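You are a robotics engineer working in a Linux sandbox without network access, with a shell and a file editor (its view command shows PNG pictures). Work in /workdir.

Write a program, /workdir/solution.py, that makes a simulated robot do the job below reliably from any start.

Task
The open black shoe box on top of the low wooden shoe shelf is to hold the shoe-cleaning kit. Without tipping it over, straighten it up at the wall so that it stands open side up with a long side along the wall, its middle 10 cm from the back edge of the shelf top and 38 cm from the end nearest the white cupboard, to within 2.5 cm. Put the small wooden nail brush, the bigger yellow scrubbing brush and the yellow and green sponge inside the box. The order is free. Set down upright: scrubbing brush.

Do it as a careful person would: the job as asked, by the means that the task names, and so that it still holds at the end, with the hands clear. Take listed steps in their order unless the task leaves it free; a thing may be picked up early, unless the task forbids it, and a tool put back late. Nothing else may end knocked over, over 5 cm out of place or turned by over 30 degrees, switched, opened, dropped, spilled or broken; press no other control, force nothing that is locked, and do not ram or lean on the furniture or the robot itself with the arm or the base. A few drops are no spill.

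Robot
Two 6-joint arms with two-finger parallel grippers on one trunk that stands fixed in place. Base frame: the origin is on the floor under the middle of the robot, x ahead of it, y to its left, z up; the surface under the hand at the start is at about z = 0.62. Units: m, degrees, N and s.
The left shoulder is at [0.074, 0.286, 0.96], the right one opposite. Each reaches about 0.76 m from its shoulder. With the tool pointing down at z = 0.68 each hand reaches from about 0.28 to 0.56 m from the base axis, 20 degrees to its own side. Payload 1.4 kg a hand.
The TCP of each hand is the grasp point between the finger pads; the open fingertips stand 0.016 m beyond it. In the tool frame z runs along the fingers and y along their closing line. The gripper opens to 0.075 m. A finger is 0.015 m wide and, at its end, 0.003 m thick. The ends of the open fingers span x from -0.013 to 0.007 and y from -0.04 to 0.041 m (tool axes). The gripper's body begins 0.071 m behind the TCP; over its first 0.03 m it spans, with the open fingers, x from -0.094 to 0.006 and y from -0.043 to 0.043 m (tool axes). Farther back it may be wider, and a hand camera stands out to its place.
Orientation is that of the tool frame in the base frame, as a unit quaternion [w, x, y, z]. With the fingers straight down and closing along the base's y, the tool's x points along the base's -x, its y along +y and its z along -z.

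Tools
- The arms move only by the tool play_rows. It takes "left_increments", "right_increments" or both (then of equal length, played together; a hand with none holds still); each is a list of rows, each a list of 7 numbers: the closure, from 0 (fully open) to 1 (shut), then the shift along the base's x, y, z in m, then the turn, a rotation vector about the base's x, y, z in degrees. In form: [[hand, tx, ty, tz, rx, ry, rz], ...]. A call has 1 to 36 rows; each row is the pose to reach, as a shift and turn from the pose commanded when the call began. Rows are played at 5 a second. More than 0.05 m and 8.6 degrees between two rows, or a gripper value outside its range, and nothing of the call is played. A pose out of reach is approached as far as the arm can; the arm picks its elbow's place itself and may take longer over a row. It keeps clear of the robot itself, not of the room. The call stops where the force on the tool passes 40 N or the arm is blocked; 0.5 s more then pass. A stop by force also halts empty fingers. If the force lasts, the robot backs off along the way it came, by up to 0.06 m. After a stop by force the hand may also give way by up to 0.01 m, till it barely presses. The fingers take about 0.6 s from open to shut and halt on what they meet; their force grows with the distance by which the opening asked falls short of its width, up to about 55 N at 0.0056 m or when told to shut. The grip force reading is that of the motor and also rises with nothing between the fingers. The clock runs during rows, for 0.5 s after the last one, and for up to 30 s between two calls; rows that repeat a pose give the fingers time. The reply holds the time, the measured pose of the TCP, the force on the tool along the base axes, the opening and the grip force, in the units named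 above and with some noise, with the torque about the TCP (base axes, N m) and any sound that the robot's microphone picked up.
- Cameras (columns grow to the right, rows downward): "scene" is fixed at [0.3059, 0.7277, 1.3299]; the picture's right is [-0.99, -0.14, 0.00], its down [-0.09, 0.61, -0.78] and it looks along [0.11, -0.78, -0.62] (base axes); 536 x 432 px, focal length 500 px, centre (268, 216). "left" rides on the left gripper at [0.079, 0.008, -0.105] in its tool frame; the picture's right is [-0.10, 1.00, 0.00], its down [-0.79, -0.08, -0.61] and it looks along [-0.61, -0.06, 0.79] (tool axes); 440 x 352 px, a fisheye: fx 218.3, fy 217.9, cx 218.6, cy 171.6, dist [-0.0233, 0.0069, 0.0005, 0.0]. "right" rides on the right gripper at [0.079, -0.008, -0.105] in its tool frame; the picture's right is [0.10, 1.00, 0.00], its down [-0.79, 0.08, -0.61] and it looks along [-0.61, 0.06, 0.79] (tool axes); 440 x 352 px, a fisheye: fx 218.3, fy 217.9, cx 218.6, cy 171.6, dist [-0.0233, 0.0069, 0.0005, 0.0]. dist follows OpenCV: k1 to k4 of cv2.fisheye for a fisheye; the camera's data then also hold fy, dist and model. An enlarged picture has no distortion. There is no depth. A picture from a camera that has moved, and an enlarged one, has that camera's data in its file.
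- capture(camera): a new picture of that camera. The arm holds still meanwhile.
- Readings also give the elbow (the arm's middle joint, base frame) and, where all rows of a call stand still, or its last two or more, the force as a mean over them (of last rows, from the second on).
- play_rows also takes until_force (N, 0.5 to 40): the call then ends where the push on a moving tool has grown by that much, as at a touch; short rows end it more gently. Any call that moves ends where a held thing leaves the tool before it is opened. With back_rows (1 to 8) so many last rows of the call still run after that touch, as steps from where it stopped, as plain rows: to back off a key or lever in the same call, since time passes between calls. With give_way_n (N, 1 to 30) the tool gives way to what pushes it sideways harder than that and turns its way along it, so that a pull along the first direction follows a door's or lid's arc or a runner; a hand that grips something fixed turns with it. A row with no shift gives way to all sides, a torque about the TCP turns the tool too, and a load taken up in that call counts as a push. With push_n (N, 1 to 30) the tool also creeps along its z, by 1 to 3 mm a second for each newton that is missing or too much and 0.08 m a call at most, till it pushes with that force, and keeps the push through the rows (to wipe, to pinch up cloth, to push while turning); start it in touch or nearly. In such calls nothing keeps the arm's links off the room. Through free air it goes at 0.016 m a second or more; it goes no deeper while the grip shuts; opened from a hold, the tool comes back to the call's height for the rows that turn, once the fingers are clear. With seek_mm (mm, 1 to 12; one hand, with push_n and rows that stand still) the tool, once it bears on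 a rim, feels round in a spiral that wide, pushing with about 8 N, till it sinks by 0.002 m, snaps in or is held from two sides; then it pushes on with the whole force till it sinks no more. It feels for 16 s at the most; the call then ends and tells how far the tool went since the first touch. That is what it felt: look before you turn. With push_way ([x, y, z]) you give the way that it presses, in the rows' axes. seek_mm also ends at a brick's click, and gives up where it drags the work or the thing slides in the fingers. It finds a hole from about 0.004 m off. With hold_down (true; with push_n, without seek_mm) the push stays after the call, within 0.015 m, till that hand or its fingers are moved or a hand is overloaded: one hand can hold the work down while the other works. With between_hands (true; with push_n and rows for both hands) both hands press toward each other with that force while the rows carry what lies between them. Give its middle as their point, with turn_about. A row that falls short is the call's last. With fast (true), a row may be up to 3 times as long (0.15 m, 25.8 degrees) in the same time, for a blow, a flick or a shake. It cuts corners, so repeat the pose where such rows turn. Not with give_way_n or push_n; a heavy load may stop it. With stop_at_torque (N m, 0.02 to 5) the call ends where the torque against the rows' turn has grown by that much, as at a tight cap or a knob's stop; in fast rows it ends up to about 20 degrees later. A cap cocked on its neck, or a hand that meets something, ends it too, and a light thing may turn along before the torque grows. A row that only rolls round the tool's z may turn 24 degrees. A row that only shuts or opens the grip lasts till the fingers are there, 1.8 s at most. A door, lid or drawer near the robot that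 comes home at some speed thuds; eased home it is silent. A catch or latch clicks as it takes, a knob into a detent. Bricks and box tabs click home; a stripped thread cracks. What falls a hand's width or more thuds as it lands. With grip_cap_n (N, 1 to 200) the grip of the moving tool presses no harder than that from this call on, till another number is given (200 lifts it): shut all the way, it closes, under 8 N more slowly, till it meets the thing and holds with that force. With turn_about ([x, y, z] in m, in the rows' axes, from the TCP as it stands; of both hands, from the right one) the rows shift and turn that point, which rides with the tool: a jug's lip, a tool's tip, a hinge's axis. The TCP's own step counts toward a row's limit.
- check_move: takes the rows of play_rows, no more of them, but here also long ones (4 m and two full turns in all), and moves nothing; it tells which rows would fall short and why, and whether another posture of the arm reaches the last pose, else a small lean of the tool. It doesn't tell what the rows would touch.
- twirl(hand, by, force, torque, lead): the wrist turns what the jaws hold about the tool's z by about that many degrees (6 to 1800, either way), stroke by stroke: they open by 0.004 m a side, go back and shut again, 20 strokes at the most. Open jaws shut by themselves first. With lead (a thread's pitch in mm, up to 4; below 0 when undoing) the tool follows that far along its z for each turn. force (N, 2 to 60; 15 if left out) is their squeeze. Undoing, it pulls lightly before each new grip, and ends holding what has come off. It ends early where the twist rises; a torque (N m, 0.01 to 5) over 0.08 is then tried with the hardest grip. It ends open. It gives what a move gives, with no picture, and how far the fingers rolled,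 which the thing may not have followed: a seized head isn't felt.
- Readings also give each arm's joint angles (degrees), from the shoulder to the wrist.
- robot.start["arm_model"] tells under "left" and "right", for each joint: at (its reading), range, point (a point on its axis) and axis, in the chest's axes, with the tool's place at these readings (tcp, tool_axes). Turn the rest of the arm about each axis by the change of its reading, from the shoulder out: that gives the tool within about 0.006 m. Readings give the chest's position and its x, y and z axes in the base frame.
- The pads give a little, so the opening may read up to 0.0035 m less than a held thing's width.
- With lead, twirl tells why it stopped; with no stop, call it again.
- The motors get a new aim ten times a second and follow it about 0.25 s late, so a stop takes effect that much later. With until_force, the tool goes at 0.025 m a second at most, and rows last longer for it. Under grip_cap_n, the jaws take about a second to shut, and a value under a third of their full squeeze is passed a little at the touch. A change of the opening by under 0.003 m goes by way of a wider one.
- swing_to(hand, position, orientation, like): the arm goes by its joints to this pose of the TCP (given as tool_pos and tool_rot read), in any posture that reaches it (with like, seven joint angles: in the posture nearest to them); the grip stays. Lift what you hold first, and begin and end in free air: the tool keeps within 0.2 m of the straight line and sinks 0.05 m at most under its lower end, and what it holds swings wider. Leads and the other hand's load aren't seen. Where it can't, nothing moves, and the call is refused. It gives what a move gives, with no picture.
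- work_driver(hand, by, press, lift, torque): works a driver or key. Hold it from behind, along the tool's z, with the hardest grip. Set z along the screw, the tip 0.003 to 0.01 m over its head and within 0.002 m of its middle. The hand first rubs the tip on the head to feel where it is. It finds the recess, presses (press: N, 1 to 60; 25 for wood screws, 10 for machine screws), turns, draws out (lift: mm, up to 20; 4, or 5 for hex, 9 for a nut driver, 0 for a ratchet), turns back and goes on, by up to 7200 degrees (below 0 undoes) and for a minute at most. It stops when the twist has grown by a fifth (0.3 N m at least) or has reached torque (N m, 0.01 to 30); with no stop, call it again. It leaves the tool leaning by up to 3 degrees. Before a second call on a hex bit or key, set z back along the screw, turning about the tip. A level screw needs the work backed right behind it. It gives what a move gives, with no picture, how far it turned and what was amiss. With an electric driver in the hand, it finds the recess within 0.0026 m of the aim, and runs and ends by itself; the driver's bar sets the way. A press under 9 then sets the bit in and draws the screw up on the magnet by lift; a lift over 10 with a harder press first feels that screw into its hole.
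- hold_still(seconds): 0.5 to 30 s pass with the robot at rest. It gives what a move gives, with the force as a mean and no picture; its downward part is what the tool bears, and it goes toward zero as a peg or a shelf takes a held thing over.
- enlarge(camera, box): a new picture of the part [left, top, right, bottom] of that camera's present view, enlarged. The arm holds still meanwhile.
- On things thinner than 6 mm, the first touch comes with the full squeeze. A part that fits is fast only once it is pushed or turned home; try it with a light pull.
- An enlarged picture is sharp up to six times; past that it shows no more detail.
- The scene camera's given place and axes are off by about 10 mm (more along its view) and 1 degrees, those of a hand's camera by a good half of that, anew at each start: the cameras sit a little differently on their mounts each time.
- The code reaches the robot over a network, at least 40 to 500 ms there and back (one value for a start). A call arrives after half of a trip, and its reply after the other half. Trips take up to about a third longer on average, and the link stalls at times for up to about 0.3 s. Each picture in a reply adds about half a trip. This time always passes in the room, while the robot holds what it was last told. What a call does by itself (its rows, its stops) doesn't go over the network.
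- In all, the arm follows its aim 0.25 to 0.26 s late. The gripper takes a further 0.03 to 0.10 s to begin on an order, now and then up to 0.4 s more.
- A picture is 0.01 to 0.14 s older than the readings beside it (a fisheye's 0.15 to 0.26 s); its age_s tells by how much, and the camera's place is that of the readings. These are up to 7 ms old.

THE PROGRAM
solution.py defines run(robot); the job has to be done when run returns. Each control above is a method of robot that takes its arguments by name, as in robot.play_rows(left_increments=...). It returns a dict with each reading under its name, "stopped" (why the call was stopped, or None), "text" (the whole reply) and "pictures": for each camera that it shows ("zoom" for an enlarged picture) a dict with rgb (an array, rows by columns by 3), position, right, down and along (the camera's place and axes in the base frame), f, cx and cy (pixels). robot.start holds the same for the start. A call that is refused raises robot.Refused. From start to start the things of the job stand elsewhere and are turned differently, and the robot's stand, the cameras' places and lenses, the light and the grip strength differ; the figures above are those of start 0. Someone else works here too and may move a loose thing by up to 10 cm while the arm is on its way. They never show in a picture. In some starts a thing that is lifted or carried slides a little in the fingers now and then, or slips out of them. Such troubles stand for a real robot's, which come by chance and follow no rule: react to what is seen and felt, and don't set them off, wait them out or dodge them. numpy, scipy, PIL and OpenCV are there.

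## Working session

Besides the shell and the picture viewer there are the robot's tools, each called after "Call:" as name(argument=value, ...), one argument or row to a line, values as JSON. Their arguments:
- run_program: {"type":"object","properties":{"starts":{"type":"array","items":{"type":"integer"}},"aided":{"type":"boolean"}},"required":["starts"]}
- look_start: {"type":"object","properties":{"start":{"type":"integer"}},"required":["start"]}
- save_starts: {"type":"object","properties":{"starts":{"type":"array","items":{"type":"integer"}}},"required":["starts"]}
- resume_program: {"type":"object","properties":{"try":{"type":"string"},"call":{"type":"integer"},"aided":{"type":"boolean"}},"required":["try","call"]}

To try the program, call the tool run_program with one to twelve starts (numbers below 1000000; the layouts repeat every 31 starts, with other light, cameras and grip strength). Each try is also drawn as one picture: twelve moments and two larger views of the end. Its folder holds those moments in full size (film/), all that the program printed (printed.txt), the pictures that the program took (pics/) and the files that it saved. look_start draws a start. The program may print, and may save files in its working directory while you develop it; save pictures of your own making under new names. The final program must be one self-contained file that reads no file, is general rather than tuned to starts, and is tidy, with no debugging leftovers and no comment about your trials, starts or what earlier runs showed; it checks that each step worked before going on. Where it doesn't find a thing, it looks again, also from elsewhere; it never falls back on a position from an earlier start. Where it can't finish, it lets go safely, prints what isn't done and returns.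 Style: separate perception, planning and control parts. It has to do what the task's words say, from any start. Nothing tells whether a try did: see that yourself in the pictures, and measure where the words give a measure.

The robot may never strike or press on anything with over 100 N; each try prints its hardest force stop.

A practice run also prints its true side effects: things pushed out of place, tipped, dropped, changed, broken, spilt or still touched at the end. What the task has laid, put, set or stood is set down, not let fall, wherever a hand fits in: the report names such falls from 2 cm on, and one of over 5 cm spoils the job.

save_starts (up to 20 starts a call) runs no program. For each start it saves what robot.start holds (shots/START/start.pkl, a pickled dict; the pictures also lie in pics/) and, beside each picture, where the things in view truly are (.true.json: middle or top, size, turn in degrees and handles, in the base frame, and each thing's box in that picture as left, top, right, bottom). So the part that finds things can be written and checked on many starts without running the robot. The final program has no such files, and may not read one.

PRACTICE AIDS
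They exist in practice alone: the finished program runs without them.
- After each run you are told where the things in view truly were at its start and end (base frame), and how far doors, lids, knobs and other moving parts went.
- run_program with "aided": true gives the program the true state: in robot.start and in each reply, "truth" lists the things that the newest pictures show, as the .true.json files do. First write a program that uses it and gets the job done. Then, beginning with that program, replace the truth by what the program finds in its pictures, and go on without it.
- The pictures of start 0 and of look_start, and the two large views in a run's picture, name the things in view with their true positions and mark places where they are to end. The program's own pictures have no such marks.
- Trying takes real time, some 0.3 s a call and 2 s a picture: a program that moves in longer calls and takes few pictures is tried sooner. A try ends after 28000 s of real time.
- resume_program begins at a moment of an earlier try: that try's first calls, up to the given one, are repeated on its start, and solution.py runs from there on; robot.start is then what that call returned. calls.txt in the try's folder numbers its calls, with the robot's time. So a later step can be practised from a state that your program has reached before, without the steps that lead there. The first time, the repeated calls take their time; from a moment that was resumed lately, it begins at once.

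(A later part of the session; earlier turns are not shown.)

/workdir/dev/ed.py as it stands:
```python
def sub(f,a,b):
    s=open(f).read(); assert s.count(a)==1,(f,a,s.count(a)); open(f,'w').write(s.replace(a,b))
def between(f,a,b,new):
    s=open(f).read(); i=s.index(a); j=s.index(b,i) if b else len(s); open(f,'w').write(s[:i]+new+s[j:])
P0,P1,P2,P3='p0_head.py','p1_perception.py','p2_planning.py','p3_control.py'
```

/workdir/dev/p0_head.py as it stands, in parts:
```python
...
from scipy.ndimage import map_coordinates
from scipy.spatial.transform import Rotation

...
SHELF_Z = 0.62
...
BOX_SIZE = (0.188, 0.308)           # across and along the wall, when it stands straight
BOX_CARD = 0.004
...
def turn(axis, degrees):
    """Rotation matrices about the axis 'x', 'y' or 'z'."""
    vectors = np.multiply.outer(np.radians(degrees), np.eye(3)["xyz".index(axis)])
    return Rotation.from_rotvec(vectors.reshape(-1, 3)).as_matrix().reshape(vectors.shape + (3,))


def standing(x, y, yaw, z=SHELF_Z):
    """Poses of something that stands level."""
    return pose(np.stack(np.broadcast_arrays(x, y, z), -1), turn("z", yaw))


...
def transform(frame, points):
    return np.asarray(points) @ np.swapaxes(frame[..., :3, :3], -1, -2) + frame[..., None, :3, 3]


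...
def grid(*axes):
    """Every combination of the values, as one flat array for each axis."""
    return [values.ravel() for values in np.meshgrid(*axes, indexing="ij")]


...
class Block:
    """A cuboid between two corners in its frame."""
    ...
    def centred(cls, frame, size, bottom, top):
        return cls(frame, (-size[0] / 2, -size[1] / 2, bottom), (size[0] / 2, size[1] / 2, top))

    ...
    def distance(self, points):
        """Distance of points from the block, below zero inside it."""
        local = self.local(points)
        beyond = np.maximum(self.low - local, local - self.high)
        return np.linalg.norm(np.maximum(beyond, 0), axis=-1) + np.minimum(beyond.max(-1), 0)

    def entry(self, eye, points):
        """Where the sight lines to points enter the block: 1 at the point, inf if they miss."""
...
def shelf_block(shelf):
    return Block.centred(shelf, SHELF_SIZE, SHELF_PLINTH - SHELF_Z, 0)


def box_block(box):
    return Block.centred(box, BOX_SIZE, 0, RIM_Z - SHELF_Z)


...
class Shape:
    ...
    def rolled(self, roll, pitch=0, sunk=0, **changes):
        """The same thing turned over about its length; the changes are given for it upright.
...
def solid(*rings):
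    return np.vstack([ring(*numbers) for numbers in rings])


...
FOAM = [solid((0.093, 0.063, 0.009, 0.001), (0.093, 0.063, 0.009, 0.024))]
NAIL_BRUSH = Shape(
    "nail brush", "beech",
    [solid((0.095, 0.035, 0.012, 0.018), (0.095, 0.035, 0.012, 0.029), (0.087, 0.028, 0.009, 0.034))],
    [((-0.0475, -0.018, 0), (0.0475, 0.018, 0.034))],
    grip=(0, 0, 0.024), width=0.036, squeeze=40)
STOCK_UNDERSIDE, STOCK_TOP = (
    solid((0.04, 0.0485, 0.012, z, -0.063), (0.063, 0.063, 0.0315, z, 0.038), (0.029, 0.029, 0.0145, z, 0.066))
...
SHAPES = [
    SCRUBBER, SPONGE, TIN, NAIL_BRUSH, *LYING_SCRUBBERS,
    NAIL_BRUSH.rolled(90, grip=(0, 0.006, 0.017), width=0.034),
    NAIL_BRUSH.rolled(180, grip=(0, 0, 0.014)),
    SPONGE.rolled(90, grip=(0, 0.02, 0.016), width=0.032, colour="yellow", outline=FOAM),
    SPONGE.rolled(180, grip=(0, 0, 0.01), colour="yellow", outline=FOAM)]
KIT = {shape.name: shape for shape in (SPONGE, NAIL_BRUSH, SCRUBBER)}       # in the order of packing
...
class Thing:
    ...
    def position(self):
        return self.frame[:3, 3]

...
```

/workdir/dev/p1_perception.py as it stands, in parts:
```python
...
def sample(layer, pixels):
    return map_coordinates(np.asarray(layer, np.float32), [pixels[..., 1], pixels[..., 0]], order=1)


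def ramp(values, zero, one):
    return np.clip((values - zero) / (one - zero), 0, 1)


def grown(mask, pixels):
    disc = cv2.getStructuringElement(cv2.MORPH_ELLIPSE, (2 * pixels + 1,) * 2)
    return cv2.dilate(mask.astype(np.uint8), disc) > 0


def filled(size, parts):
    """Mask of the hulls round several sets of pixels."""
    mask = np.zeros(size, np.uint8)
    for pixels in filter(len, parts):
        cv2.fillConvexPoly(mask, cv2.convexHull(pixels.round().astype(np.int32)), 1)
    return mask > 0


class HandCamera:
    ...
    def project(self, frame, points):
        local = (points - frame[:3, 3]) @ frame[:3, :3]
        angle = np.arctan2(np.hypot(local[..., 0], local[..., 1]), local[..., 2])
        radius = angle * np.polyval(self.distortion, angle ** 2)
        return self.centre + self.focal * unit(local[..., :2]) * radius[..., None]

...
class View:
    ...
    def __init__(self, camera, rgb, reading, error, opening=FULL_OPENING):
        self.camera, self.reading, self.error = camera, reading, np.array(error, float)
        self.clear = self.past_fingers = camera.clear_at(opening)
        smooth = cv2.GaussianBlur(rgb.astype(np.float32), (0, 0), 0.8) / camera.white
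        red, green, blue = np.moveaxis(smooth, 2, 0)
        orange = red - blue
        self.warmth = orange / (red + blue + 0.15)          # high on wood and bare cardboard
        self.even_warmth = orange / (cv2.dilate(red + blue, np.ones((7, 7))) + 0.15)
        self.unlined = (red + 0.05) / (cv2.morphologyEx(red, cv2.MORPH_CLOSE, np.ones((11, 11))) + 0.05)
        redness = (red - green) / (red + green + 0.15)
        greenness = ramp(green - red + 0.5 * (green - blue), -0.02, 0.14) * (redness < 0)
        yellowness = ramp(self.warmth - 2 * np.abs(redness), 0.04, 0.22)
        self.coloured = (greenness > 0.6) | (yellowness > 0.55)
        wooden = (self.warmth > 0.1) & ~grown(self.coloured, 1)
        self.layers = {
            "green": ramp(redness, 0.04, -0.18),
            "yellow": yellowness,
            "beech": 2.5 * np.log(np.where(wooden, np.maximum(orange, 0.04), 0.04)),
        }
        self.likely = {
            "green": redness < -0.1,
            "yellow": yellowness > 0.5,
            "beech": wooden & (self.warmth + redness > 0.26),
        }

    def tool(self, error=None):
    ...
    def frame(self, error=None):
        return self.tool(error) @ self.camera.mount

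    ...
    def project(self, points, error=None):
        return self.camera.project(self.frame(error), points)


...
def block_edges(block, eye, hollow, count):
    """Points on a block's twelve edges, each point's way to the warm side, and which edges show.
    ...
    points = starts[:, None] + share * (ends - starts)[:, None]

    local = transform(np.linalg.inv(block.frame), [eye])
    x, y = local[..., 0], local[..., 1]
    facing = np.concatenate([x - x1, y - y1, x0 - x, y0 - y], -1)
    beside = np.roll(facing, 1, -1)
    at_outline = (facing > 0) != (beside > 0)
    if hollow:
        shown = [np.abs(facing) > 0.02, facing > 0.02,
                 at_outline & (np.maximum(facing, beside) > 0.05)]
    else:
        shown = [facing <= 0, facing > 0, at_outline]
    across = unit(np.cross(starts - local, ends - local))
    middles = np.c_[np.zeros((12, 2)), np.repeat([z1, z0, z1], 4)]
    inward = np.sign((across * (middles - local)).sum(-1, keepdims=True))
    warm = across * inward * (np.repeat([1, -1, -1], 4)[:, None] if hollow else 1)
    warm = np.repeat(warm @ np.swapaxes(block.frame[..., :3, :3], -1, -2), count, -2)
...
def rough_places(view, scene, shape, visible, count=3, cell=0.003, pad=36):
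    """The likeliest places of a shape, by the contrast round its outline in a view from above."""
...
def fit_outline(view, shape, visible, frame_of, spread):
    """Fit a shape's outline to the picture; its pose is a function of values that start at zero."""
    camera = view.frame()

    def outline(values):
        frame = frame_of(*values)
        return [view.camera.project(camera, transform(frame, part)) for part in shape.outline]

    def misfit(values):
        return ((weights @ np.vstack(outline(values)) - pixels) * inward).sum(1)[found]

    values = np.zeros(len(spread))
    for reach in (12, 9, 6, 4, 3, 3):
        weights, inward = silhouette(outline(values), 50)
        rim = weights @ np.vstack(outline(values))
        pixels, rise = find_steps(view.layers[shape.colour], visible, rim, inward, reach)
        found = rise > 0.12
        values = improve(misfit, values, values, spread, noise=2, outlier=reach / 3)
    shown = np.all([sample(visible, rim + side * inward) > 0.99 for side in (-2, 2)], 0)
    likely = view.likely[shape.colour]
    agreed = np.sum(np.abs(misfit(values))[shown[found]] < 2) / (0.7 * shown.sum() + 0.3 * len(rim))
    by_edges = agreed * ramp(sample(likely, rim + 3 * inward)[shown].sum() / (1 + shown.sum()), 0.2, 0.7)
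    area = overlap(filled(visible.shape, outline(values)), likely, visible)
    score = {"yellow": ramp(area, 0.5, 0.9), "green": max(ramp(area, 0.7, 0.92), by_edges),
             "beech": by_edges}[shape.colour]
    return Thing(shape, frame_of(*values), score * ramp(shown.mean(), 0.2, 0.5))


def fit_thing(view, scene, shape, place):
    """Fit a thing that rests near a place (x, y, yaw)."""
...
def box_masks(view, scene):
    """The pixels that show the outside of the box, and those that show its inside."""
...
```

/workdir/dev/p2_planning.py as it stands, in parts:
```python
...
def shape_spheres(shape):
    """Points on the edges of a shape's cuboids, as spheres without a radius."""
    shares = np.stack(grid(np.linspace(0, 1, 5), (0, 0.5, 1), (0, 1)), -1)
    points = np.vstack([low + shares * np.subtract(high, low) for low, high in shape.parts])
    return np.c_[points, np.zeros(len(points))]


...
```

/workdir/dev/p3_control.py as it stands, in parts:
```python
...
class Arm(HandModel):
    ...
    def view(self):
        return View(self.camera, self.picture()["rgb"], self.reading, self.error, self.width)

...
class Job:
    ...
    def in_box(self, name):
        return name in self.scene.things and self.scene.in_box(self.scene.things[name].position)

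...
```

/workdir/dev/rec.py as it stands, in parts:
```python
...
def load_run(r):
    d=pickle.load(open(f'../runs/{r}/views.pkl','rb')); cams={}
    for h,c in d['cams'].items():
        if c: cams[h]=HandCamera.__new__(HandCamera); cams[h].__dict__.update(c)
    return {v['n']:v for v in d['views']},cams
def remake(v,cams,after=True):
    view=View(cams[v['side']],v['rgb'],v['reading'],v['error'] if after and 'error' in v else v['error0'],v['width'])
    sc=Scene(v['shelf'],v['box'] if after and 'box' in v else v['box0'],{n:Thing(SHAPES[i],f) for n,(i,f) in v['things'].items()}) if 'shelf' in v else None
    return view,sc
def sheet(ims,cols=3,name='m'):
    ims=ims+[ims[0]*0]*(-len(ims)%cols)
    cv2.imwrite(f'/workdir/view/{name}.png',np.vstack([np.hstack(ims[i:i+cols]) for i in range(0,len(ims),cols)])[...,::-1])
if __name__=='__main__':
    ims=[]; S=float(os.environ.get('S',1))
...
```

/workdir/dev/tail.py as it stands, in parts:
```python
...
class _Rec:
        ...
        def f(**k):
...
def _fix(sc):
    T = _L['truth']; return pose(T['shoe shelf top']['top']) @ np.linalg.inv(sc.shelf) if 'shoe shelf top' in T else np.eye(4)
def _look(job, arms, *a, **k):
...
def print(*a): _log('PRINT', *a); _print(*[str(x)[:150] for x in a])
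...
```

View /workdir/view/m.png

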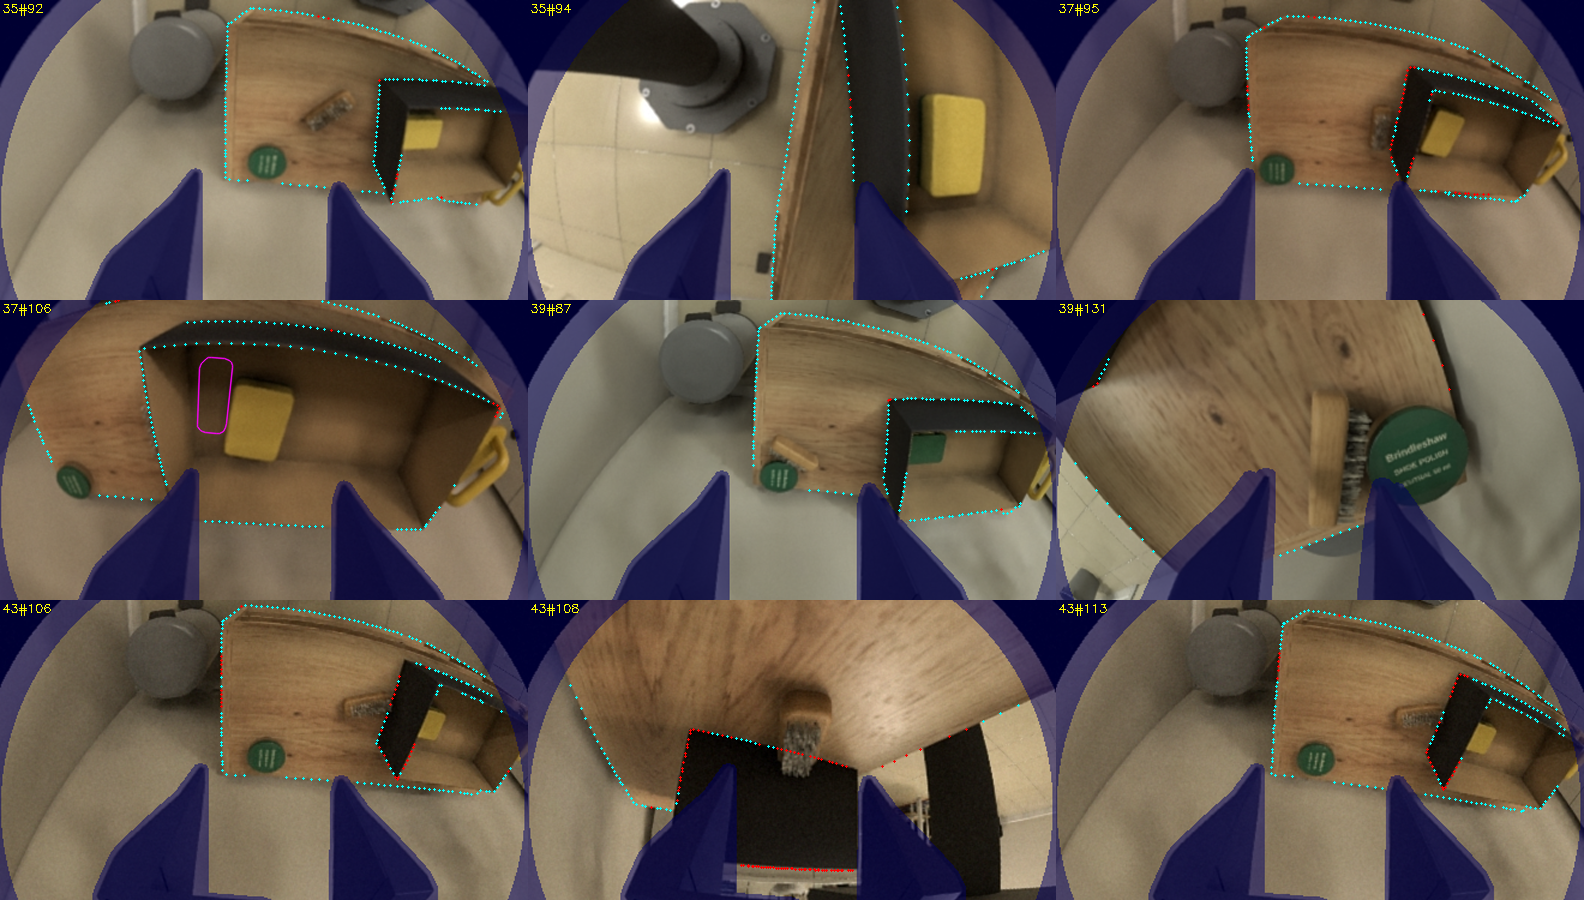

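```bash
cd /workdir/dev; cat > z2.py <<'E'
from rec import *
ims=[]
for r,n,(x,y) in (('015_start35',92,(273,93)),('015_start37',95,(270,105)),('015_start39',131,(240,135)),('015_start43',108,(228,115)),('015_start43',106,(305,88)),('015_start39',87,(222,130))):
    V,cams=load_run(r); v=V[n]; view,sc=remake(v,cams); print(r,n,{a:b for a,b in v['truth']['nail brush'].items() if a!='name'})
    s=np.s_[max(y-60,0):max(y-60,0)+120,x-50:x+50]
    g=lambda a:np.repeat((255*a).astype(np.uint8)[...,None],3,2)
    ims.append(cv2.resize(np.vstack([v['rgb'][s],g(ramp(view.warmth,0.25,0.05))[s]]),None,fx=2.4,fy=2.4,interpolation=cv2.INTER_CUBIC))
sheet(ims,6)
E
python z2.py
```

```text
015_start35 92 {'centre': [0.447, -0.295, 0.637], 'size': [0.095, 0.036, 0.034], 'yaw': 137.0, 'tilt': 180, 'foot_top_z': [0.62, 0.654]}
015_start37 95 {'centre': [0.525, -0.128, 0.637], 'size': [0.095, 0.036, 0.034], 'yaw': -175.0, 'tilt': 180, 'foot_top_z': [0.62, 0.654]}
015_start39 131 {'centre': [0.539, -0.349, 0.638], 'size': [0.095, 0.036, 0.034], 'yaw': 61.0, 'tilt': 90, 'foot_top_z': [0.62, 0.656]}
015_start43 108 {'centre': [0.484, -0.112, 0.637], 'size': [0.095, 0.036, 0.034], 'yaw': -68.0, 'tilt': 180, 'foot_top_z': [0.62, 0.654]}
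015_start43 106 {'centre': [0.484, -0.112, 0.637], 'size': [0.095, 0.036, 0.034], 'yaw': -68.0, 'tilt': 180, 'foot_top_z': [0.62, 0.654]}
015_start39 87 {'centre': [0.539, -0.349, 0.638], 'size': [0.095, 0.036, 0.034], 'yaw': 61.0, 'tilt': 90, 'foot_top_z': [0.62, 0.656]}
```

View /workdir/view/m.png

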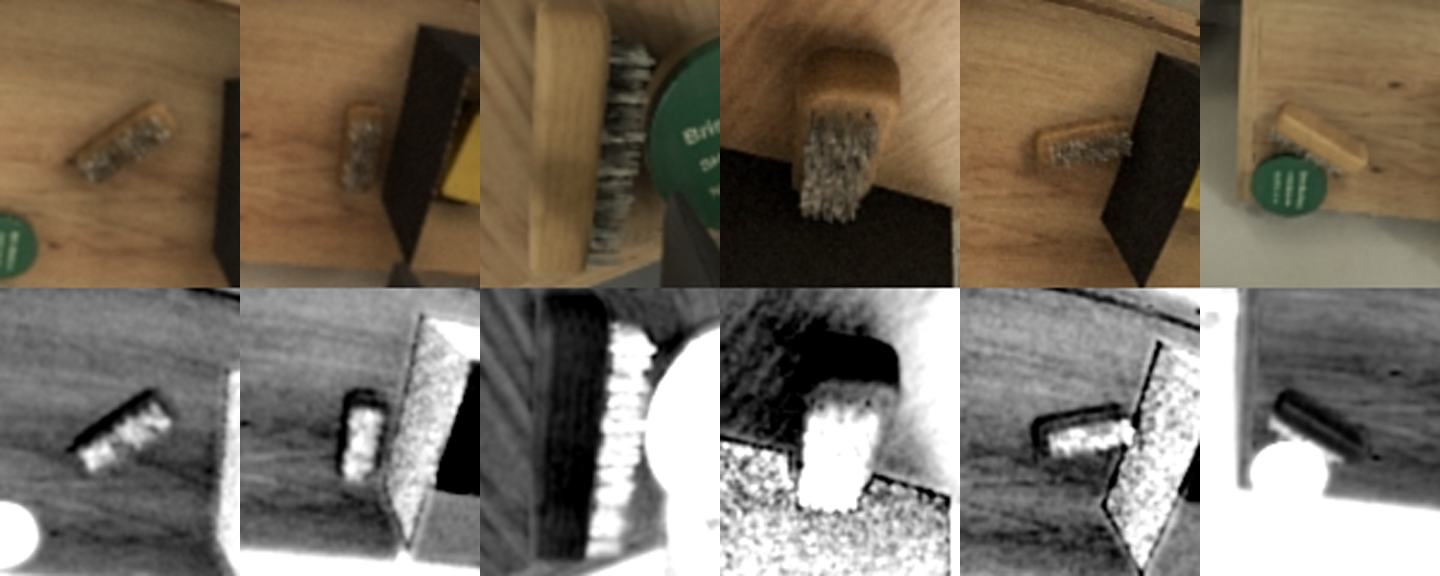

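```bash
cd /workdir/dev; python - <<'E'
from ed import *
sub(P0,'''STOCK_UNDERSIDE, STOCK_TOP = (''','''BRISTLES = [solid((0.08, 0.024, 0.003, 0.001), (0.08, 0.024, 0.003, 0.012))]
STOCK_UNDERSIDE, STOCK_TOP = (''')
sub(P0,'''    NAIL_BRUSH.rolled(180, grip=(0, 0, 0.014)),
''','''    NAIL_BRUSH.rolled(180, grip=(0, 0, 0.02), colour="grey", outline=BRISTLES),
''')
sub(P0,'''colour="yellow", outline=FOAM)]''','''colour="yellow", outline=FOAM),
    NAIL_BRUSH.rolled(90, grip=(0, 0.006, 0.017), width=0.034, colour="grey", outline=BRISTLES)]''')
sub(P1,'''np.maximum(orange, 0.04), 0.04)),
''','''np.maximum(orange, 0.04), 0.04)),
            "grey": ramp(self.warmth, 0.2, 0.04) * ~self.coloured,
''')
sub(P1,'''            "beech": wooden & (self.warmth + redness > 0.26),
''','''            "beech": wooden & (self.warmth + redness > 0.26),
            "grey": (self.warmth < 0.12) & ~self.coloured,
''')
sub(P1,'''    score = {"yellow": ramp(area, 0.5, 0.9), "green": max(ramp(area, 0.7, 0.92), by_edges),
             "beech": by_edges}[shape.colour]''','''    score = {"yellow": ramp(area, 0.5, 0.9), "green": max(ramp(area, 0.7, 0.92), by_edges)}.get(shape.colour, by_edges)''')
E
cat > t_nail.py <<'E'
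from rec import *
from multiprocessing import Pool
cv2.setNumThreads(0)
NS=[s for s in SHAPES if s.name=='nail brush']
def one(a):
    r,n=a; V,cams=load_run(r); v=V[n]; view,sc=remake(v,cams); t=v['truth']['nail brush']; c=np.array(t['centre'])
    c[:2]+=sc.shelf[:2,3]-np.array(v['truth']['shoe shelf top']['top'][:2]) if 'shoe shelf top' in v['truth'] else 0
    visible = view.clear & ~box_masks(view, sc)[0]
    vis=sample(visible,view.project(c[None]))[0]>0.5 and (sc.in_box(c) or box_block(sc.box).entry(view.eye,c[None])[0]>1)
    res={}
    for s in NS:
        fits=[fit_thing(view,sc,s,(x,y,yaw+f)) for x,y,yaw in rough_places(view,sc,s,visible) for f in ((0,180) if s.roll else (0,))]
        good=[f for f in fits if np.linalg.norm((f.position-c)[:2])<0.02]; bad=[f for f in fits if np.linalg.norm((f.position-c)[:2])>=0.02]
        g=max(good,key=lambda f:f.score,default=None)
        res[SHAPES.index(s)]=(g.score if g else 0,1000*np.linalg.norm((g.position-c)[:2]) if g else 0,max([f.score for f in bad],default=0))
    return r,n,v['where'],t.get('tilt',0),vis,np.linalg.norm(view.eye-c),res
if __name__=='__main__':
    jobs=[]
    for pat in sys.argv[1:]:
        for d in sorted(glob.glob(f'../runs/{pat}*')):
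            r=os.path.basename(d); V,_=load_run(r); seen=set()
            for n,v in V.items():
                t=v['truth'].get('nail brush')
                if not t or 'error' not in v or v['load'] or 'release' in v['where']: continue
                key=(tuple(np.round(np.array(t['centre'])/0.01)),tuple(np.round(v['reading'][:3,3]/0.05)),tuple(np.round(v['box'][:2,3]/0.05)))
                if key in seen or bool(t.get('tilt',0)>20)==bool(os.environ.get('UP')): continue
                seen.add(key); jobs.append((r,n))
    R=Pool(8).map(one,jobs)
    for r,n,w,tilt,vis,d,res in R:
        if vis and not os.environ.get('UP'): print(r[9:],n,'t%d d%.2f'%(tilt,d),' '.join('%d:%.2f/%2.0f/%.2f'%(k,*x) for k,x in res.items()))
    for k in R[0][-1]: print(k,'false',np.sort([x[-1][k][2] for x in R])[::-1][:12],'of',len(R))
    if os.environ.get('UP'): print('upright lost',[(x[0][9:],x[1],k,round(x[-1][3][0],2),round(x[-1][k][0],2)) for x in R for k in x[-1] if k!=3 and x[-1][k][0]>max(x[-1][3][0],0.62)])
E
nproc; time python t_nail.py 015
```

```text
2
35 92 t180 d0.46 3:0.00/ 0/0.51 6:0.54/ 7/0.49 7:0.53/ 2/0.90 10:0.90/14/0.52
35 174 t180 d0.36 3:0.00/ 0/0.53 6:0.00/ 0/0.00 7:0.74/ 4/0.50 10:0.66/14/0.40
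35 178 t180 d0.30 3:0.00/ 0/0.50 6:0.54/ 5/0.43 7:0.00/ 0/0.41 10:0.00/ 0/0.59
35 180 t180 d0.35 3:0.00/ 0/0.00 6:0.00/ 0/0.43 7:0.71/ 4/0.52 10:0.59/13/0.46
35 196 t180 d0.68 3:0.00/ 0/0.62 6:0.00/ 0/0.88 7:0.00/ 0/0.45 10:0.00/ 0/0.51
35 197 t180 d0.47 3:0.00/ 0/0.00 6:0.47/ 8/0.52 7:0.86/ 2/0.44 10:0.95/ 8/0.51
35 202 t180 d0.31 3:0.00/ 0/0.46 6:0.00/ 0/0.61 7:0.56/ 2/0.49 10:0.56/15/0.49
37 95 t180 d0.50 3:0.00/ 0/0.00 6:0.00/ 0/0.31 7:0.88/ 2/0.49 10:0.76/18/0.49
37 121 t180 d0.49 3:0.00/ 0/0.00 6:0.00/ 0/0.20 7:0.96/ 3/0.38 10:0.78/12/0.48
37 185 t180 d0.49 3:0.00/ 0/0.00 6:0.00/ 0/0.57 7:0.00/ 0/0.46 10:0.74/18/0.49
37 190 t180 d0.31 3:0.00/ 0/0.48 6:0.00/ 0/0.00 7:0.66/ 4/0.52 10:0.70/ 9/0.09
39 86 t90 d0.79 3:0.84/12/0.67 6:0.79/ 5/0.52 7:0.00/ 0/0.44 10:0.00/ 0/0.48
39 87 t90 d0.48 3:0.94/ 9/0.00 6:1.00/ 1/0.35 7:0.00/ 0/0.46 10:0.16/13/0.42
39 109 t90 d0.53 3:0.96/12/0.57 6:0.00/ 0/0.13 7:0.00/ 0/0.51 10:0.00/ 0/0.52
39 111 t90 d0.56 3:0.07/12/0.68 6:0.00/ 0/0.65 7:0.00/ 0/0.47 10:0.00/ 0/0.48
39 115 t90 d0.57 3:0.89/13/0.55 6:0.00/ 0/0.25 7:0.00/ 0/0.48 10:0.00/ 0/0.54
39 118 t90 d0.42 3:0.92/11/0.61 6:0.98/ 3/0.54 7:0.00/ 0/0.51 10:0.00/ 0/0.56
39 120 t90 d0.38 3:0.87/12/0.54 6:0.88/14/0.26 7:0.00/ 0/0.39 10:0.00/ 0/0.46
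39 122 t90 d0.34 3:0.93/ 9/0.64 6:0.90/16/0.40 7:0.00/ 0/0.42 10:0.00/ 0/0.42
39 124 t90 d0.41 3:0.79/17/0.00 6:0.86/ 2/0.67 7:0.00/ 0/0.42 10:0.00/ 0/0.44
39 127 t90 d0.19 3:0.53/13/0.14 6:0.71/14/0.29 7:0.25/18/0.41 10:0.00/15/0.57
39 201 t90 d0.33 3:0.80/ 8/0.46 6:0.84/ 0/0.46 7:0.00/ 0/0.41 10:0.00/ 0/0.89
39 203 t90 d0.40 3:0.77/17/0.00 6:0.83/ 2/0.34 7:0.00/ 0/0.41 10:0.00/ 0/0.60
39 259 t90 d0.49 3:0.98/ 9/0.00 6:1.00/ 3/0.33 7:0.00/ 0/0.48 10:0.24/13/0.25
42 87 t180 d0.54 3:0.00/ 0/0.49 6:0.00/ 0/0.85 7:0.00/ 0/0.69 10:0.00/ 0/0.51
42 88 t180 d0.43 3:0.00/ 0/0.13 6:0.00/ 0/0.11 7:0.00/ 0/0.50 10:0.00/ 0/0.52
42 113 t180 d0.33 3:0.00/ 0/0.64 6:0.00/ 0/0.00 7:0.00/ 0/0.52 10:0.00/ 0/0.44
42 115 t180 d0.33 3:0.00/ 0/0.00 6:0.00/ 0/0.00 7:0.00/ 0/0.48 10:0.00/ 0/0.48
42 117 t180 d0.44 3:0.00/ 0/0.00 6:0.00/ 0/0.84 7:0.00/ 0/0.53 10:0.00/ 0/0.64
42 124 t180 d0.19 3:0.00/ 0/0.38 6:0.00/ 0/0.75 7:0.00/ 0/0.66 10:0.00/ 0/0.63
42 128 t180 d0.27 3:0.00/ 0/0.57 6:0.00/ 0/0.50 7:0.00/ 0/0.49 10:0.00/ 0/0.45
42 144 t180 d0.63 3:0.00/ 0/0.80 6:0.00/ 0/0.80 7:0.00/ 0/0.62 10:0.00/ 0/0.49
42 147 t180 d0.38 3:0.00/ 0/0.82 6:0.00/ 0/0.80 7:0.00/ 0/0.51 10:0.00/ 0/0.54
42 149 t180 d0.37 3:0.00/ 0/0.74 6:0.00/ 0/0.87 7:0.00/ 0/0.53 10:0.00/ 0/0.53
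42 151 t180 d0.45 3:0.00/ 0/0.31 6:0.00/ 0/0.31 7:0.00/ 0/0.51 10:0.00/ 0/0.47
42 153 t180 d0.39 3:0.00/ 0/0.82 6:0.00/ 0/0.00 7:0.00/ 0/0.49 10:0.00/ 0/0.57
42 158 t180 d0.19 3:0.00/ 0/0.74 6:0.00/ 0/0.75 7:0.00/ 0/0.41 10:0.00/ 0/0.50
42 162 t180 d0.27 3:0.00/ 0/0.72 6:0.00/ 0/0.48 7:0.00/ 0/0.52 10:0.00/ 0/0.47
43 106 t180 d0.49 3:0.00/ 0/0.00 6:0.69/ 3/0.00 7:0.81/ 5/0.46 10:0.92/17/0.31
43 108 t180 d0.21 3:0.00/ 0/0.33 6:0.00/ 0/0.48 7:0.65/ 7/0.38 10:0.00/ 0/0.50
43 152 t180 d0.23 3:0.00/ 0/0.60 6:0.00/ 0/0.49 7:0.00/ 0/0.31 10:0.00/ 0/0.72
43 166 t180 d0.32 3:0.00/ 0/0.54 6:0.40/20/0.43 7:0.74/ 7/0.16 10:0.70/ 9/0.20
43 168 t180 d0.28 3:0.00/ 0/0.45 6:0.00/ 0/0.55 7:0.00/ 0/0.41 10:0.00/ 0/0.40
43 170 t180 d0.31 3:0.00/ 0/0.44 6:0.67/ 1/0.61 7:0.00/ 0/0.43 10:0.00/ 0/0.51
43 189 t180 d0.48 3:0.00/ 0/0.11 6:0.56/ 5/0.53 7:0.85/ 6/0.83 10:0.00/ 0/0.59
43 201 t180 d0.31 3:0.00/ 0/0.47 6:0.00/ 0/0.58 7:0.66/ 6/0.17 10:0.00/ 0/0.44
3 false [0.82 0.82 0.82 0.8  0.8  0.74 0.74 0.72 0.7  0.68 0.68 0.67] of 97
6 false [0.92 0.88 0.87 0.87 0.85 0.84 0.82 0.8  0.8  0.78 0.76 0.75] of 97
7 false [0.9  0.83 0.69 0.66 0.62 0.57 0.56 0.56 0.55 0.54 0.54 0.53] of 97
10 false [0.9  0.89 0.86 0.72 0.66 0.64 0.63 0.6  0.6  0.59 0.59 0.57] of 97
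real	0m27.209s
user	0m50.779s
sys	0m2.678s
```

```bash
cd /workdir/dev; python - <<'E'
from ed import *
sub(P0,'''BRISTLES = [solid((0.08, 0.024, 0.003, 0.001), (0.08, 0.024, 0.003, 0.012))]
''','''BRISTLES_AND_STOCK = [solid((0.08, 0.024, 0.003, 0.001), (0.08, 0.024, 0.003, 0.014))] + NAIL_BRUSH.outline
''')
sub(P0,'''    NAIL_BRUSH.rolled(90, grip=(0, 0.006, 0.017), width=0.034),
    NAIL_BRUSH.rolled(180, grip=(0, 0, 0.02), colour="grey", outline=BRISTLES),
''','''    NAIL_BRUSH.rolled(90, grip=(0, 0.004, 0.017), width=0.034, colour="grey", outline=BRISTLES_AND_STOCK),
    NAIL_BRUSH.rolled(180, grip=(0, 0, 0.014), colour="grey", outline=BRISTLES_AND_STOCK),
''')
sub(P0,''',
    NAIL_BRUSH.rolled(90, grip=(0, 0.006, 0.017), width=0.034, colour="grey", outline=BRISTLES)]''',''']''')
sub(P0,'from scipy.spatial','from scipy.optimize import minimize\nfrom scipy.spatial')
sub(P1,'''    score = {"yellow": ramp(area, 0.5, 0.9), "green": max(ramp(area, 0.7, 0.92), by_edges)}.get(shape.colour, by_edges)''','''    score = {"yellow": ramp(area, 0.5, 0.9), "green": max(ramp(area, 0.7, 0.92), by_edges),
             "beech": by_edges}[shape.colour]''')
sub(P1,'''            "grey": ramp(self.warmth, 0.2, 0.04) * ~self.coloured,
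''','')
sub(P1,'''            "grey": (self.warmth < 0.12) & ~self.coloured,
''','')
E
cat > z3.py <<'E'
def ground_mask(view, scene):
    """The pixels that have the shelf's top or the box's inside behind them, and no coloured thing."""
    edges = block_edges(shelf_block(scene.shelf), view.eye, False, 20)[0][:80]
    top = filled(view.clear.shape, [np.clip(view.project(edges), -1000, 1000)])
    walls, opening = box_masks(view, scene)
    return view.clear & ~grown(~(top | opening) | walls | view.coloured, 2)


def painted(size, parts, bristles_in_front):
    """A picture of the warmth of a nail brush's bristles and stock, given as sets of pixels."""
    picture = np.zeros(size, np.float32)
    for pixels, warmth in list(zip(parts, (-1.5, 1)))[::-1 if bristles_in_front else 1]:
        cv2.fillConvexPoly(picture, cv2.convexHull(pixels.round().astype(np.int32)), warmth)
    return cv2.GaussianBlur(picture, (0, 0), 1)


def tipped_places(view, scene, shape, count=3, cell=0.003):
    xs, ys = scene.shelf[0, 3] + np.arange(-0.22, 0.22, cell), scene.shelf[1, 3] + np.arange(-0.43, 0.43, cell)
    pixels = view.project(np.stack(grid(xs, ys, SHELF_Z + 0.022), -1).reshape(len(xs), len(ys), 3))
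    seen = (sample(ground_mask(view, scene), pixels) > 0.99).astype(np.float32)
    warmth = sample(view.warmth, pixels)
    warmth = seen * (warmth - cv2.blur(warmth * seen, (31, 31)) / (cv2.blur(seen, (31, 31)) + 1e-3))
    yaws = np.arange(0, 360, 15)
    scores = []
    for spin in turn("z", yaws):
        model = painted((45, 45), [(part @ spin.T)[:, 1::-1] / cell + 22 for part in shape.outline], True)
        scores.append(cv2.filter2D(warmth, -1, model - cv2.blur(model, (13, 13))))
    best, best_yaw = np.max(scores, 0), yaws[np.argmax(scores, 0)]
    places = []
    while len(places) < count:
        i, j = np.unravel_index(best.argmax(), best.shape)
        places.append((xs[i], ys[j], best_yaw[i, j]))
        cv2.circle(best, (int(j), int(i)), int(0.02 / cell), 0, -1)
    return places


def fit_tipped(view, scene, shape, place):
    z, ground, camera = SHELF_Z + BOX_CARD * scene.in_box(np.r_[place[:2], SHELF_Z]), ground_mask(view, scene), view.frame()

    def likeness(place):
        bristles, stock = (transform(standing(*place, z), part) for part in shape.outline)
        in_front = (camera[:3, 3] - stock.mean(0)) @ (bristles.mean(0) - stock.mean(0)) > 0
        model = painted(ground.shape, [view.camera.project(camera, part) for part in (bristles, stock)], in_front)
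        body = np.abs(model) > 0.1
        around = ground & grown(body, int(np.sqrt(body.sum()) / 5))
        if (body & ground).sum() < 100: return 0
        return np.corrcoef(model[around], view.warmth[around])[0, 1] * ramp(ground[body].mean(), 0.2, 0.6)

    fit = minimize(lambda place: -likeness(place), place, method="Nelder-Mead", options={
        "initial_simplex": place + np.vstack([np.zeros(3), np.diag([0.008, 0.008, 8])]), "maxfev": 50})
    return Thing(shape, standing(*fit.x, z), -fit.fun)
E
python - <<'E'
s=open('/workdir/dev/t_nail.py').read()
s=s.replace("cv2.setNumThreads(0)","cv2.setNumThreads(0); exec(open('z3.py').read())").replace("fits=[fit_thing(view,sc,s,(x,y,yaw+f)) for x,y,yaw in rough_places(view,sc,s,visible) for f in ((0,180) if s.roll else (0,))]","fits=[fit_tipped(view,sc,s,p) for p in tipped_places(view,sc,s)] if s.roll else [fit_thing(view,sc,s,p) for p in rough_places(view,sc,s,visible)]").replace("Pool(8)","Pool(2)")
open('/workdir/dev/t_nail.py','w').write(s)
E
time python t_nail.py 015_start3 015_start43
```

```text
35 92 t180 d0.46 3:0.00/ 0/0.51 6:0.75/15/0.00 7:0.84/ 2/0.39
35 174 t180 d0.36 3:0.00/ 0/0.53 6:0.80/14/0.76 7:0.87/ 5/0.68
35 178 t180 d0.30 3:0.00/ 0/0.50 6:0.00/ 0/0.79 7:0.00/ 0/0.50
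35 180 t180 d0.35 3:0.00/ 0/0.00 6:0.80/15/0.00 7:0.90/ 5/0.00
35 196 t180 d0.68 3:0.00/ 0/0.62 6:0.00/ 0/0.68 7:0.75/11/0.51
35 197 t180 d0.47 3:0.00/ 0/0.00 6:0.74/15/0.68 7:0.86/ 4/0.00
35 202 t180 d0.31 3:0.00/ 0/0.46 6:0.71/16/0.00 7:0.75/ 4/0.41
37 95 t180 d0.50 3:0.00/ 0/0.00 6:0.80/16/0.00 7:0.90/ 2/0.00
37 121 t180 d0.49 3:0.00/ 0/0.00 6:0.78/17/0.00 7:0.89/ 3/0.00
37 185 t180 d0.49 3:0.00/ 0/0.00 6:0.78/18/0.00 7:0.90/ 5/0.00
37 190 t180 d0.31 3:0.00/ 0/0.48 6:0.58/16/0.00 7:0.59/ 3/0.00
39 86 t90 d0.79 3:0.84/12/0.67 6:0.00/ 0/0.75 7:0.00/ 0/0.40
39 87 t90 d0.48 3:0.94/ 9/0.00 6:0.92/ 3/0.68 7:0.66/19/0.40
39 109 t90 d0.53 3:0.96/12/0.57 6:0.00/ 0/0.76 7:0.00/ 0/0.64
39 111 t90 d0.56 3:0.07/12/0.68 6:0.00/ 0/0.74 7:0.00/ 0/0.70
39 115 t90 d0.57 3:0.89/13/0.55 6:0.00/ 0/0.65 7:0.00/ 0/0.59
39 118 t90 d0.42 3:0.92/11/0.61 6:0.00/ 0/0.76 7:0.00/ 0/0.48
39 120 t90 d0.38 3:0.87/12/0.54 6:0.00/ 0/0.70 7:0.00/ 0/0.81
39 122 t90 d0.34 3:0.93/ 9/0.64 6:0.91/ 1/0.73 7:0.00/ 0/0.69
39 124 t90 d0.41 3:0.79/17/0.00 6:0.00/ 0/0.63 7:0.00/ 0/0.77
39 127 t90 d0.19 3:0.53/13/0.14 6:0.88/ 5/0.81 7:0.78/17/0.00
39 201 t90 d0.33 3:0.80/ 8/0.46 6:0.00/ 0/0.78 7:0.00/ 0/0.43
39 203 t90 d0.40 3:0.77/17/0.00 6:0.00/ 0/0.62 7:0.00/ 0/0.77
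39 259 t90 d0.49 3:0.98/ 9/0.00 6:0.91/ 1/0.53 7:0.70/19/0.76
43 106 t180 d0.49 3:0.00/ 0/0.00 6:0.84/20/0.68 7:0.81/ 5/0.00
43 108 t180 d0.21 3:0.00/ 0/0.33 6:0.00/ 0/0.64 7:0.77/ 3/0.53
43 152 t180 d0.23 3:0.00/ 0/0.60 6:0.00/ 0/0.79 7:0.00/ 0/0.58
43 166 t180 d0.32 3:0.00/ 0/0.54 6:0.70/15/0.00 7:0.72/ 8/0.00
43 168 t180 d0.28 3:0.00/ 0/0.45 6:0.00/ 0/0.59 7:0.00/ 0/0.70
43 170 t180 d0.31 3:0.00/ 0/0.44 6:0.00/ 0/0.77 7:0.58/ 4/0.42
43 189 t180 d0.48 3:0.00/ 0/0.11 6:0.73/18/0.81 7:0.82/ 5/0.00
43 201 t180 d0.31 3:0.00/ 0/0.47 6:0.61/10/0.56 7:0.57/ 9/0.00
3 false [0.7  0.68 0.68 0.67 0.66 0.64 0.63 0.62 0.62 0.61 0.61 0.61] of 75
6 false [0.95 0.81 0.81 0.8  0.8  0.79 0.79 0.78 0.78 0.77 0.77 0.76] of 75
7 false [0.93 0.83 0.81 0.8  0.77 0.77 0.77 0.76 0.76 0.75 0.73 0.73] of 75
real	0m28.824s
user	0m53.985s
sys	0m1.123s
```

```bash
cd /workdir/dev; cat > z4.py <<'E'
from rec import *
exec(open('z3.py').read())
ims=[]
for a in sys.argv[1:]:
    if '_' in a: V,cams=load_run(a); r=a; continue
    v=V[int(a)]; view,sc=remake(v,cams); g=ground_mask(view,sc)
    im=v['rgb'].copy(); im[~g]=im[~g]//2+np.array([0,0,60],np.uint8)
    for s,c in ((SHAPES[6],(255,0,255)),(SHAPES[7],(0,255,255))):
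        for p in tipped_places(view,sc,s):
            t=fit_tipped(view,sc,s,p)
            for part in s.outline: cv2.polylines(im,[cv2.convexHull(view.project(transform(t.frame,part)).round().astype(np.int32))],True,c)
            cv2.putText(im,'%.2f'%t.score,tuple(view.project(t.position[None])[0].astype(int)+(10,-10 if s is SHAPES[6] else 20)),0,0.35,c)
    im=np.ascontiguousarray(im[:230]); cv2.putText(im,f"{r[9:]}#{a}",(2,12),0,0.4,(255,255,0)); ims.append(im)
sheet(ims,3)
E
python z4.py 015_start35 178 015_start39 118 120 124 203 015_start43 152 168 170 015_start37 190
```

```text
(no output)
```

View /workdir/view/m.png

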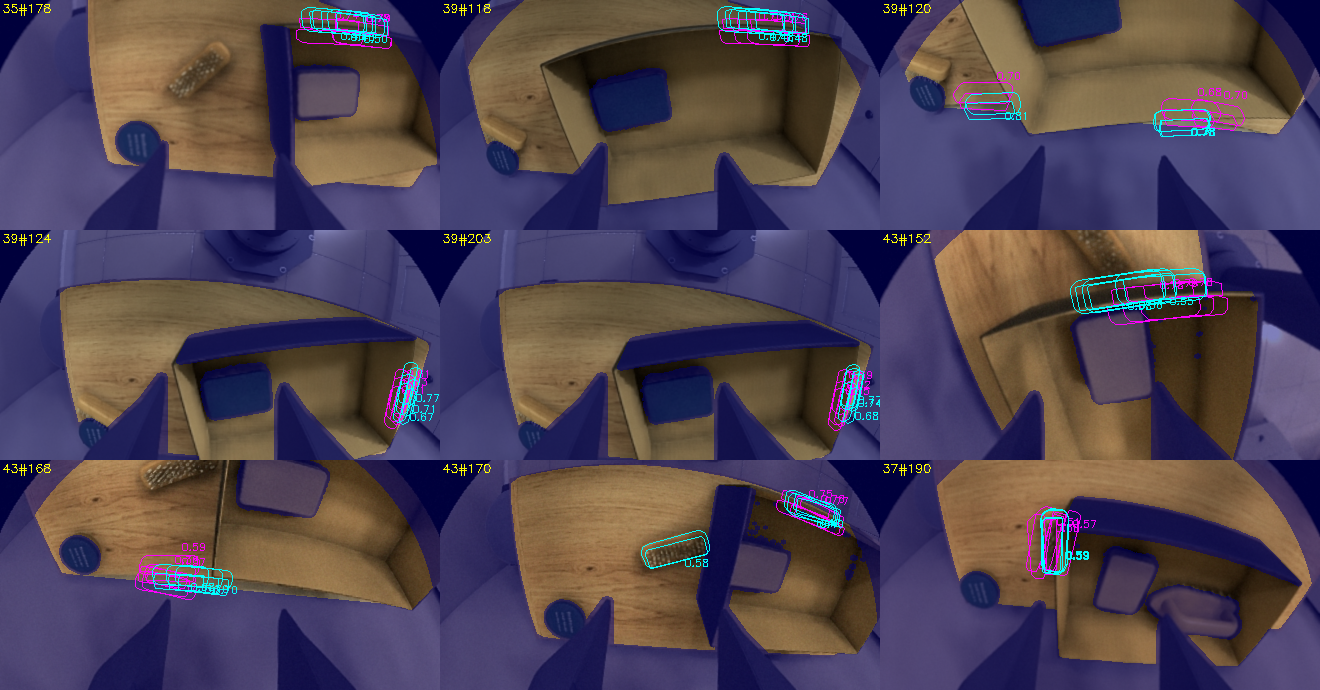

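```bash
cd /workdir/dev; python - <<'E'
from ed import *
Z='/workdir/dev/z3.py'
sub(Z,'''    return view.clear & ~grown(~(top | opening) | walls | view.coloured, 2)''','''    rim = opening & grown(~opening, 3)
    return view.clear & ~grown(~(top | opening) | rim, 5) & ~grown(walls | view.coloured, 2)''')
sub(Z,'''    warmth = seen * (warmth - cv2.blur(warmth * seen, (31, 31)) / (cv2.blur(seen, (31, 31)) + 1e-3))''','''    warmth = seen * np.clip(warmth - cv2.blur(warmth * seen, (31, 31)) / (cv2.blur(seen, (31, 31)) + 1e-3), -0.07, 0.05)''')
sub(Z,'int(0.02 / cell)','int(0.04 / cell)')
sub(Z,'count=3','count=4')
sub(Z,'''        return np.corrcoef(model[around], view.warmth[around])[0, 1] * ramp(ground[body].mean(), 0.2, 0.6)''','''        (own, shared), (_, seen) = np.cov(model[around], view.warmth[around])
        return shared / np.sqrt(own * seen) * ramp(shared / own, 0, 0.028) * ramp(ground[body].mean(), 0.2, 0.6)''')
sub(Z,'''    return Thing(shape, standing(*fit.x, z), -fit.fun)''','''    frame = standing(*fit.x, z)
    spheres = shape_spheres(shape)
    beyond = Block.centred(scene.box, BOX_SIZE, -1, 1).distance(transform(frame, spheres[:, :3]))
    return Thing(shape, frame, -fit.fun * (min(beyond.max(), -beyond.min()) < 0.006))''')
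sub(P1,"shown = [np.abs(facing) > 0.02, facing > 0.02,","shown = [np.abs(facing) > 0.02, facing > 0.02,")
E
time python t_nail.py 015_start3 015_start43 | cut -c1-17,33-
```

```text
35 92 t180 d0.46 6:0.75/16/0.68 7:0.84/ 2/0.46
35 174 t180 d0.36 6:0.87/12/0.71 7:0.90/ 3/0.40
35 178 t180 d0.30 6:0.59/13/0.74 7:0.68/ 6/0.31
35 180 t180 d0.35 6:0.80/15/0.70 7:0.90/ 3/0.40
35 196 t180 d0.68 6:0.00/ 0/0.66 7:0.73/11/0.35
35 197 t180 d0.47 6:0.74/15/0.68 7:0.86/ 4/0.20
35 202 t180 d0.31 6:0.72/16/0.69 7:0.79/ 3/0.20
37 95 t180 d0.50 6:0.74/12/0.75 7:0.90/ 1/0.00
37 121 t180 d0.49 6:0.72/14/0.46 7:0.88/ 3/0.49
37 185 t180 d0.49 6:0.78/18/0.65 7:0.90/ 5/0.50
37 190 t180 d0.31 6:0.55/17/0.59 7:0.47/ 3/0.73
39 86 t90 d0.79 3:0.00/ 0/0.39 7:0.00/ 0/0.54
39 87 t90 d0.48 3:0.92/ 3/0.70 7:0.68/19/0.26
39 109 t90 d0.53 6:0.00/ 0/0.05 7:0.00/ 0/0.00
39 111 t90 d0.56 6:0.00/ 0/0.55 7:0.00/ 0/0.28
39 115 t90 d0.57 6:0.00/ 0/0.50 7:0.00/ 0/0.41
39 118 t90 d0.42 6:0.00/ 0/0.70 7:0.00/ 0/0.35
39 120 t90 d0.38 6:0.00/ 0/0.74 7:0.00/ 0/0.66
39 122 t90 d0.34 6:0.92/ 1/0.69 7:0.00/ 0/0.67
39 124 t90 d0.41 6:0.00/ 0/0.71 7:0.00/ 0/0.31
39 127 t90 d0.19 6:0.88/ 5/0.00 7:0.79/17/0.69
39 201 t90 d0.33 6:0.91/ 1/0.70 7:0.00/ 0/0.75
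39 203 t90 d0.40 6:0.00/ 0/0.71 7:0.00/ 0/0.28
39 259 t90 d0.49 6:0.91/ 1/0.68 7:0.72/19/0.30
43 106 t180 d0.49 6:0.00/19/0.00 7:0.81/ 4/0.71
43 108 t180 d0.21 6:0.00/ 0/0.57 7:0.75/ 3/0.58
43 152 t180 d0.23 6:0.00/ 0/0.78 7:0.00/ 0/0.16
43 166 t180 d0.32 6:0.75/15/0.00 7:0.78/ 7/0.65
43 168 t180 d0.28 6:0.67/14/0.71 7:0.70/ 6/0.70
43 170 t180 d0.31 6:0.44/ 7/0.68 7:0.58/ 4/0.17
43 189 t180 d0.48 6:0.65/18/0.67 7:0.00/ 6/0.23
43 201 t180 d0.31 6:0.61/18/0.70 7:0.55/11/0.59
3 false [0.7  0.66 0.64 0.63 0.62 0.62 0.61 0.61 0.61] of 75
6 false [0.8  0.76 0.75 0.75 0.74 0.74 0.73 0.72 0.71] of 75
7 false [0.79 0.74 0.73 0.73 0.71 0.7  0.69 0.67 0.66] of 75
real	0m33.791s
user	1m3.042s
sys	0m1.025s
```

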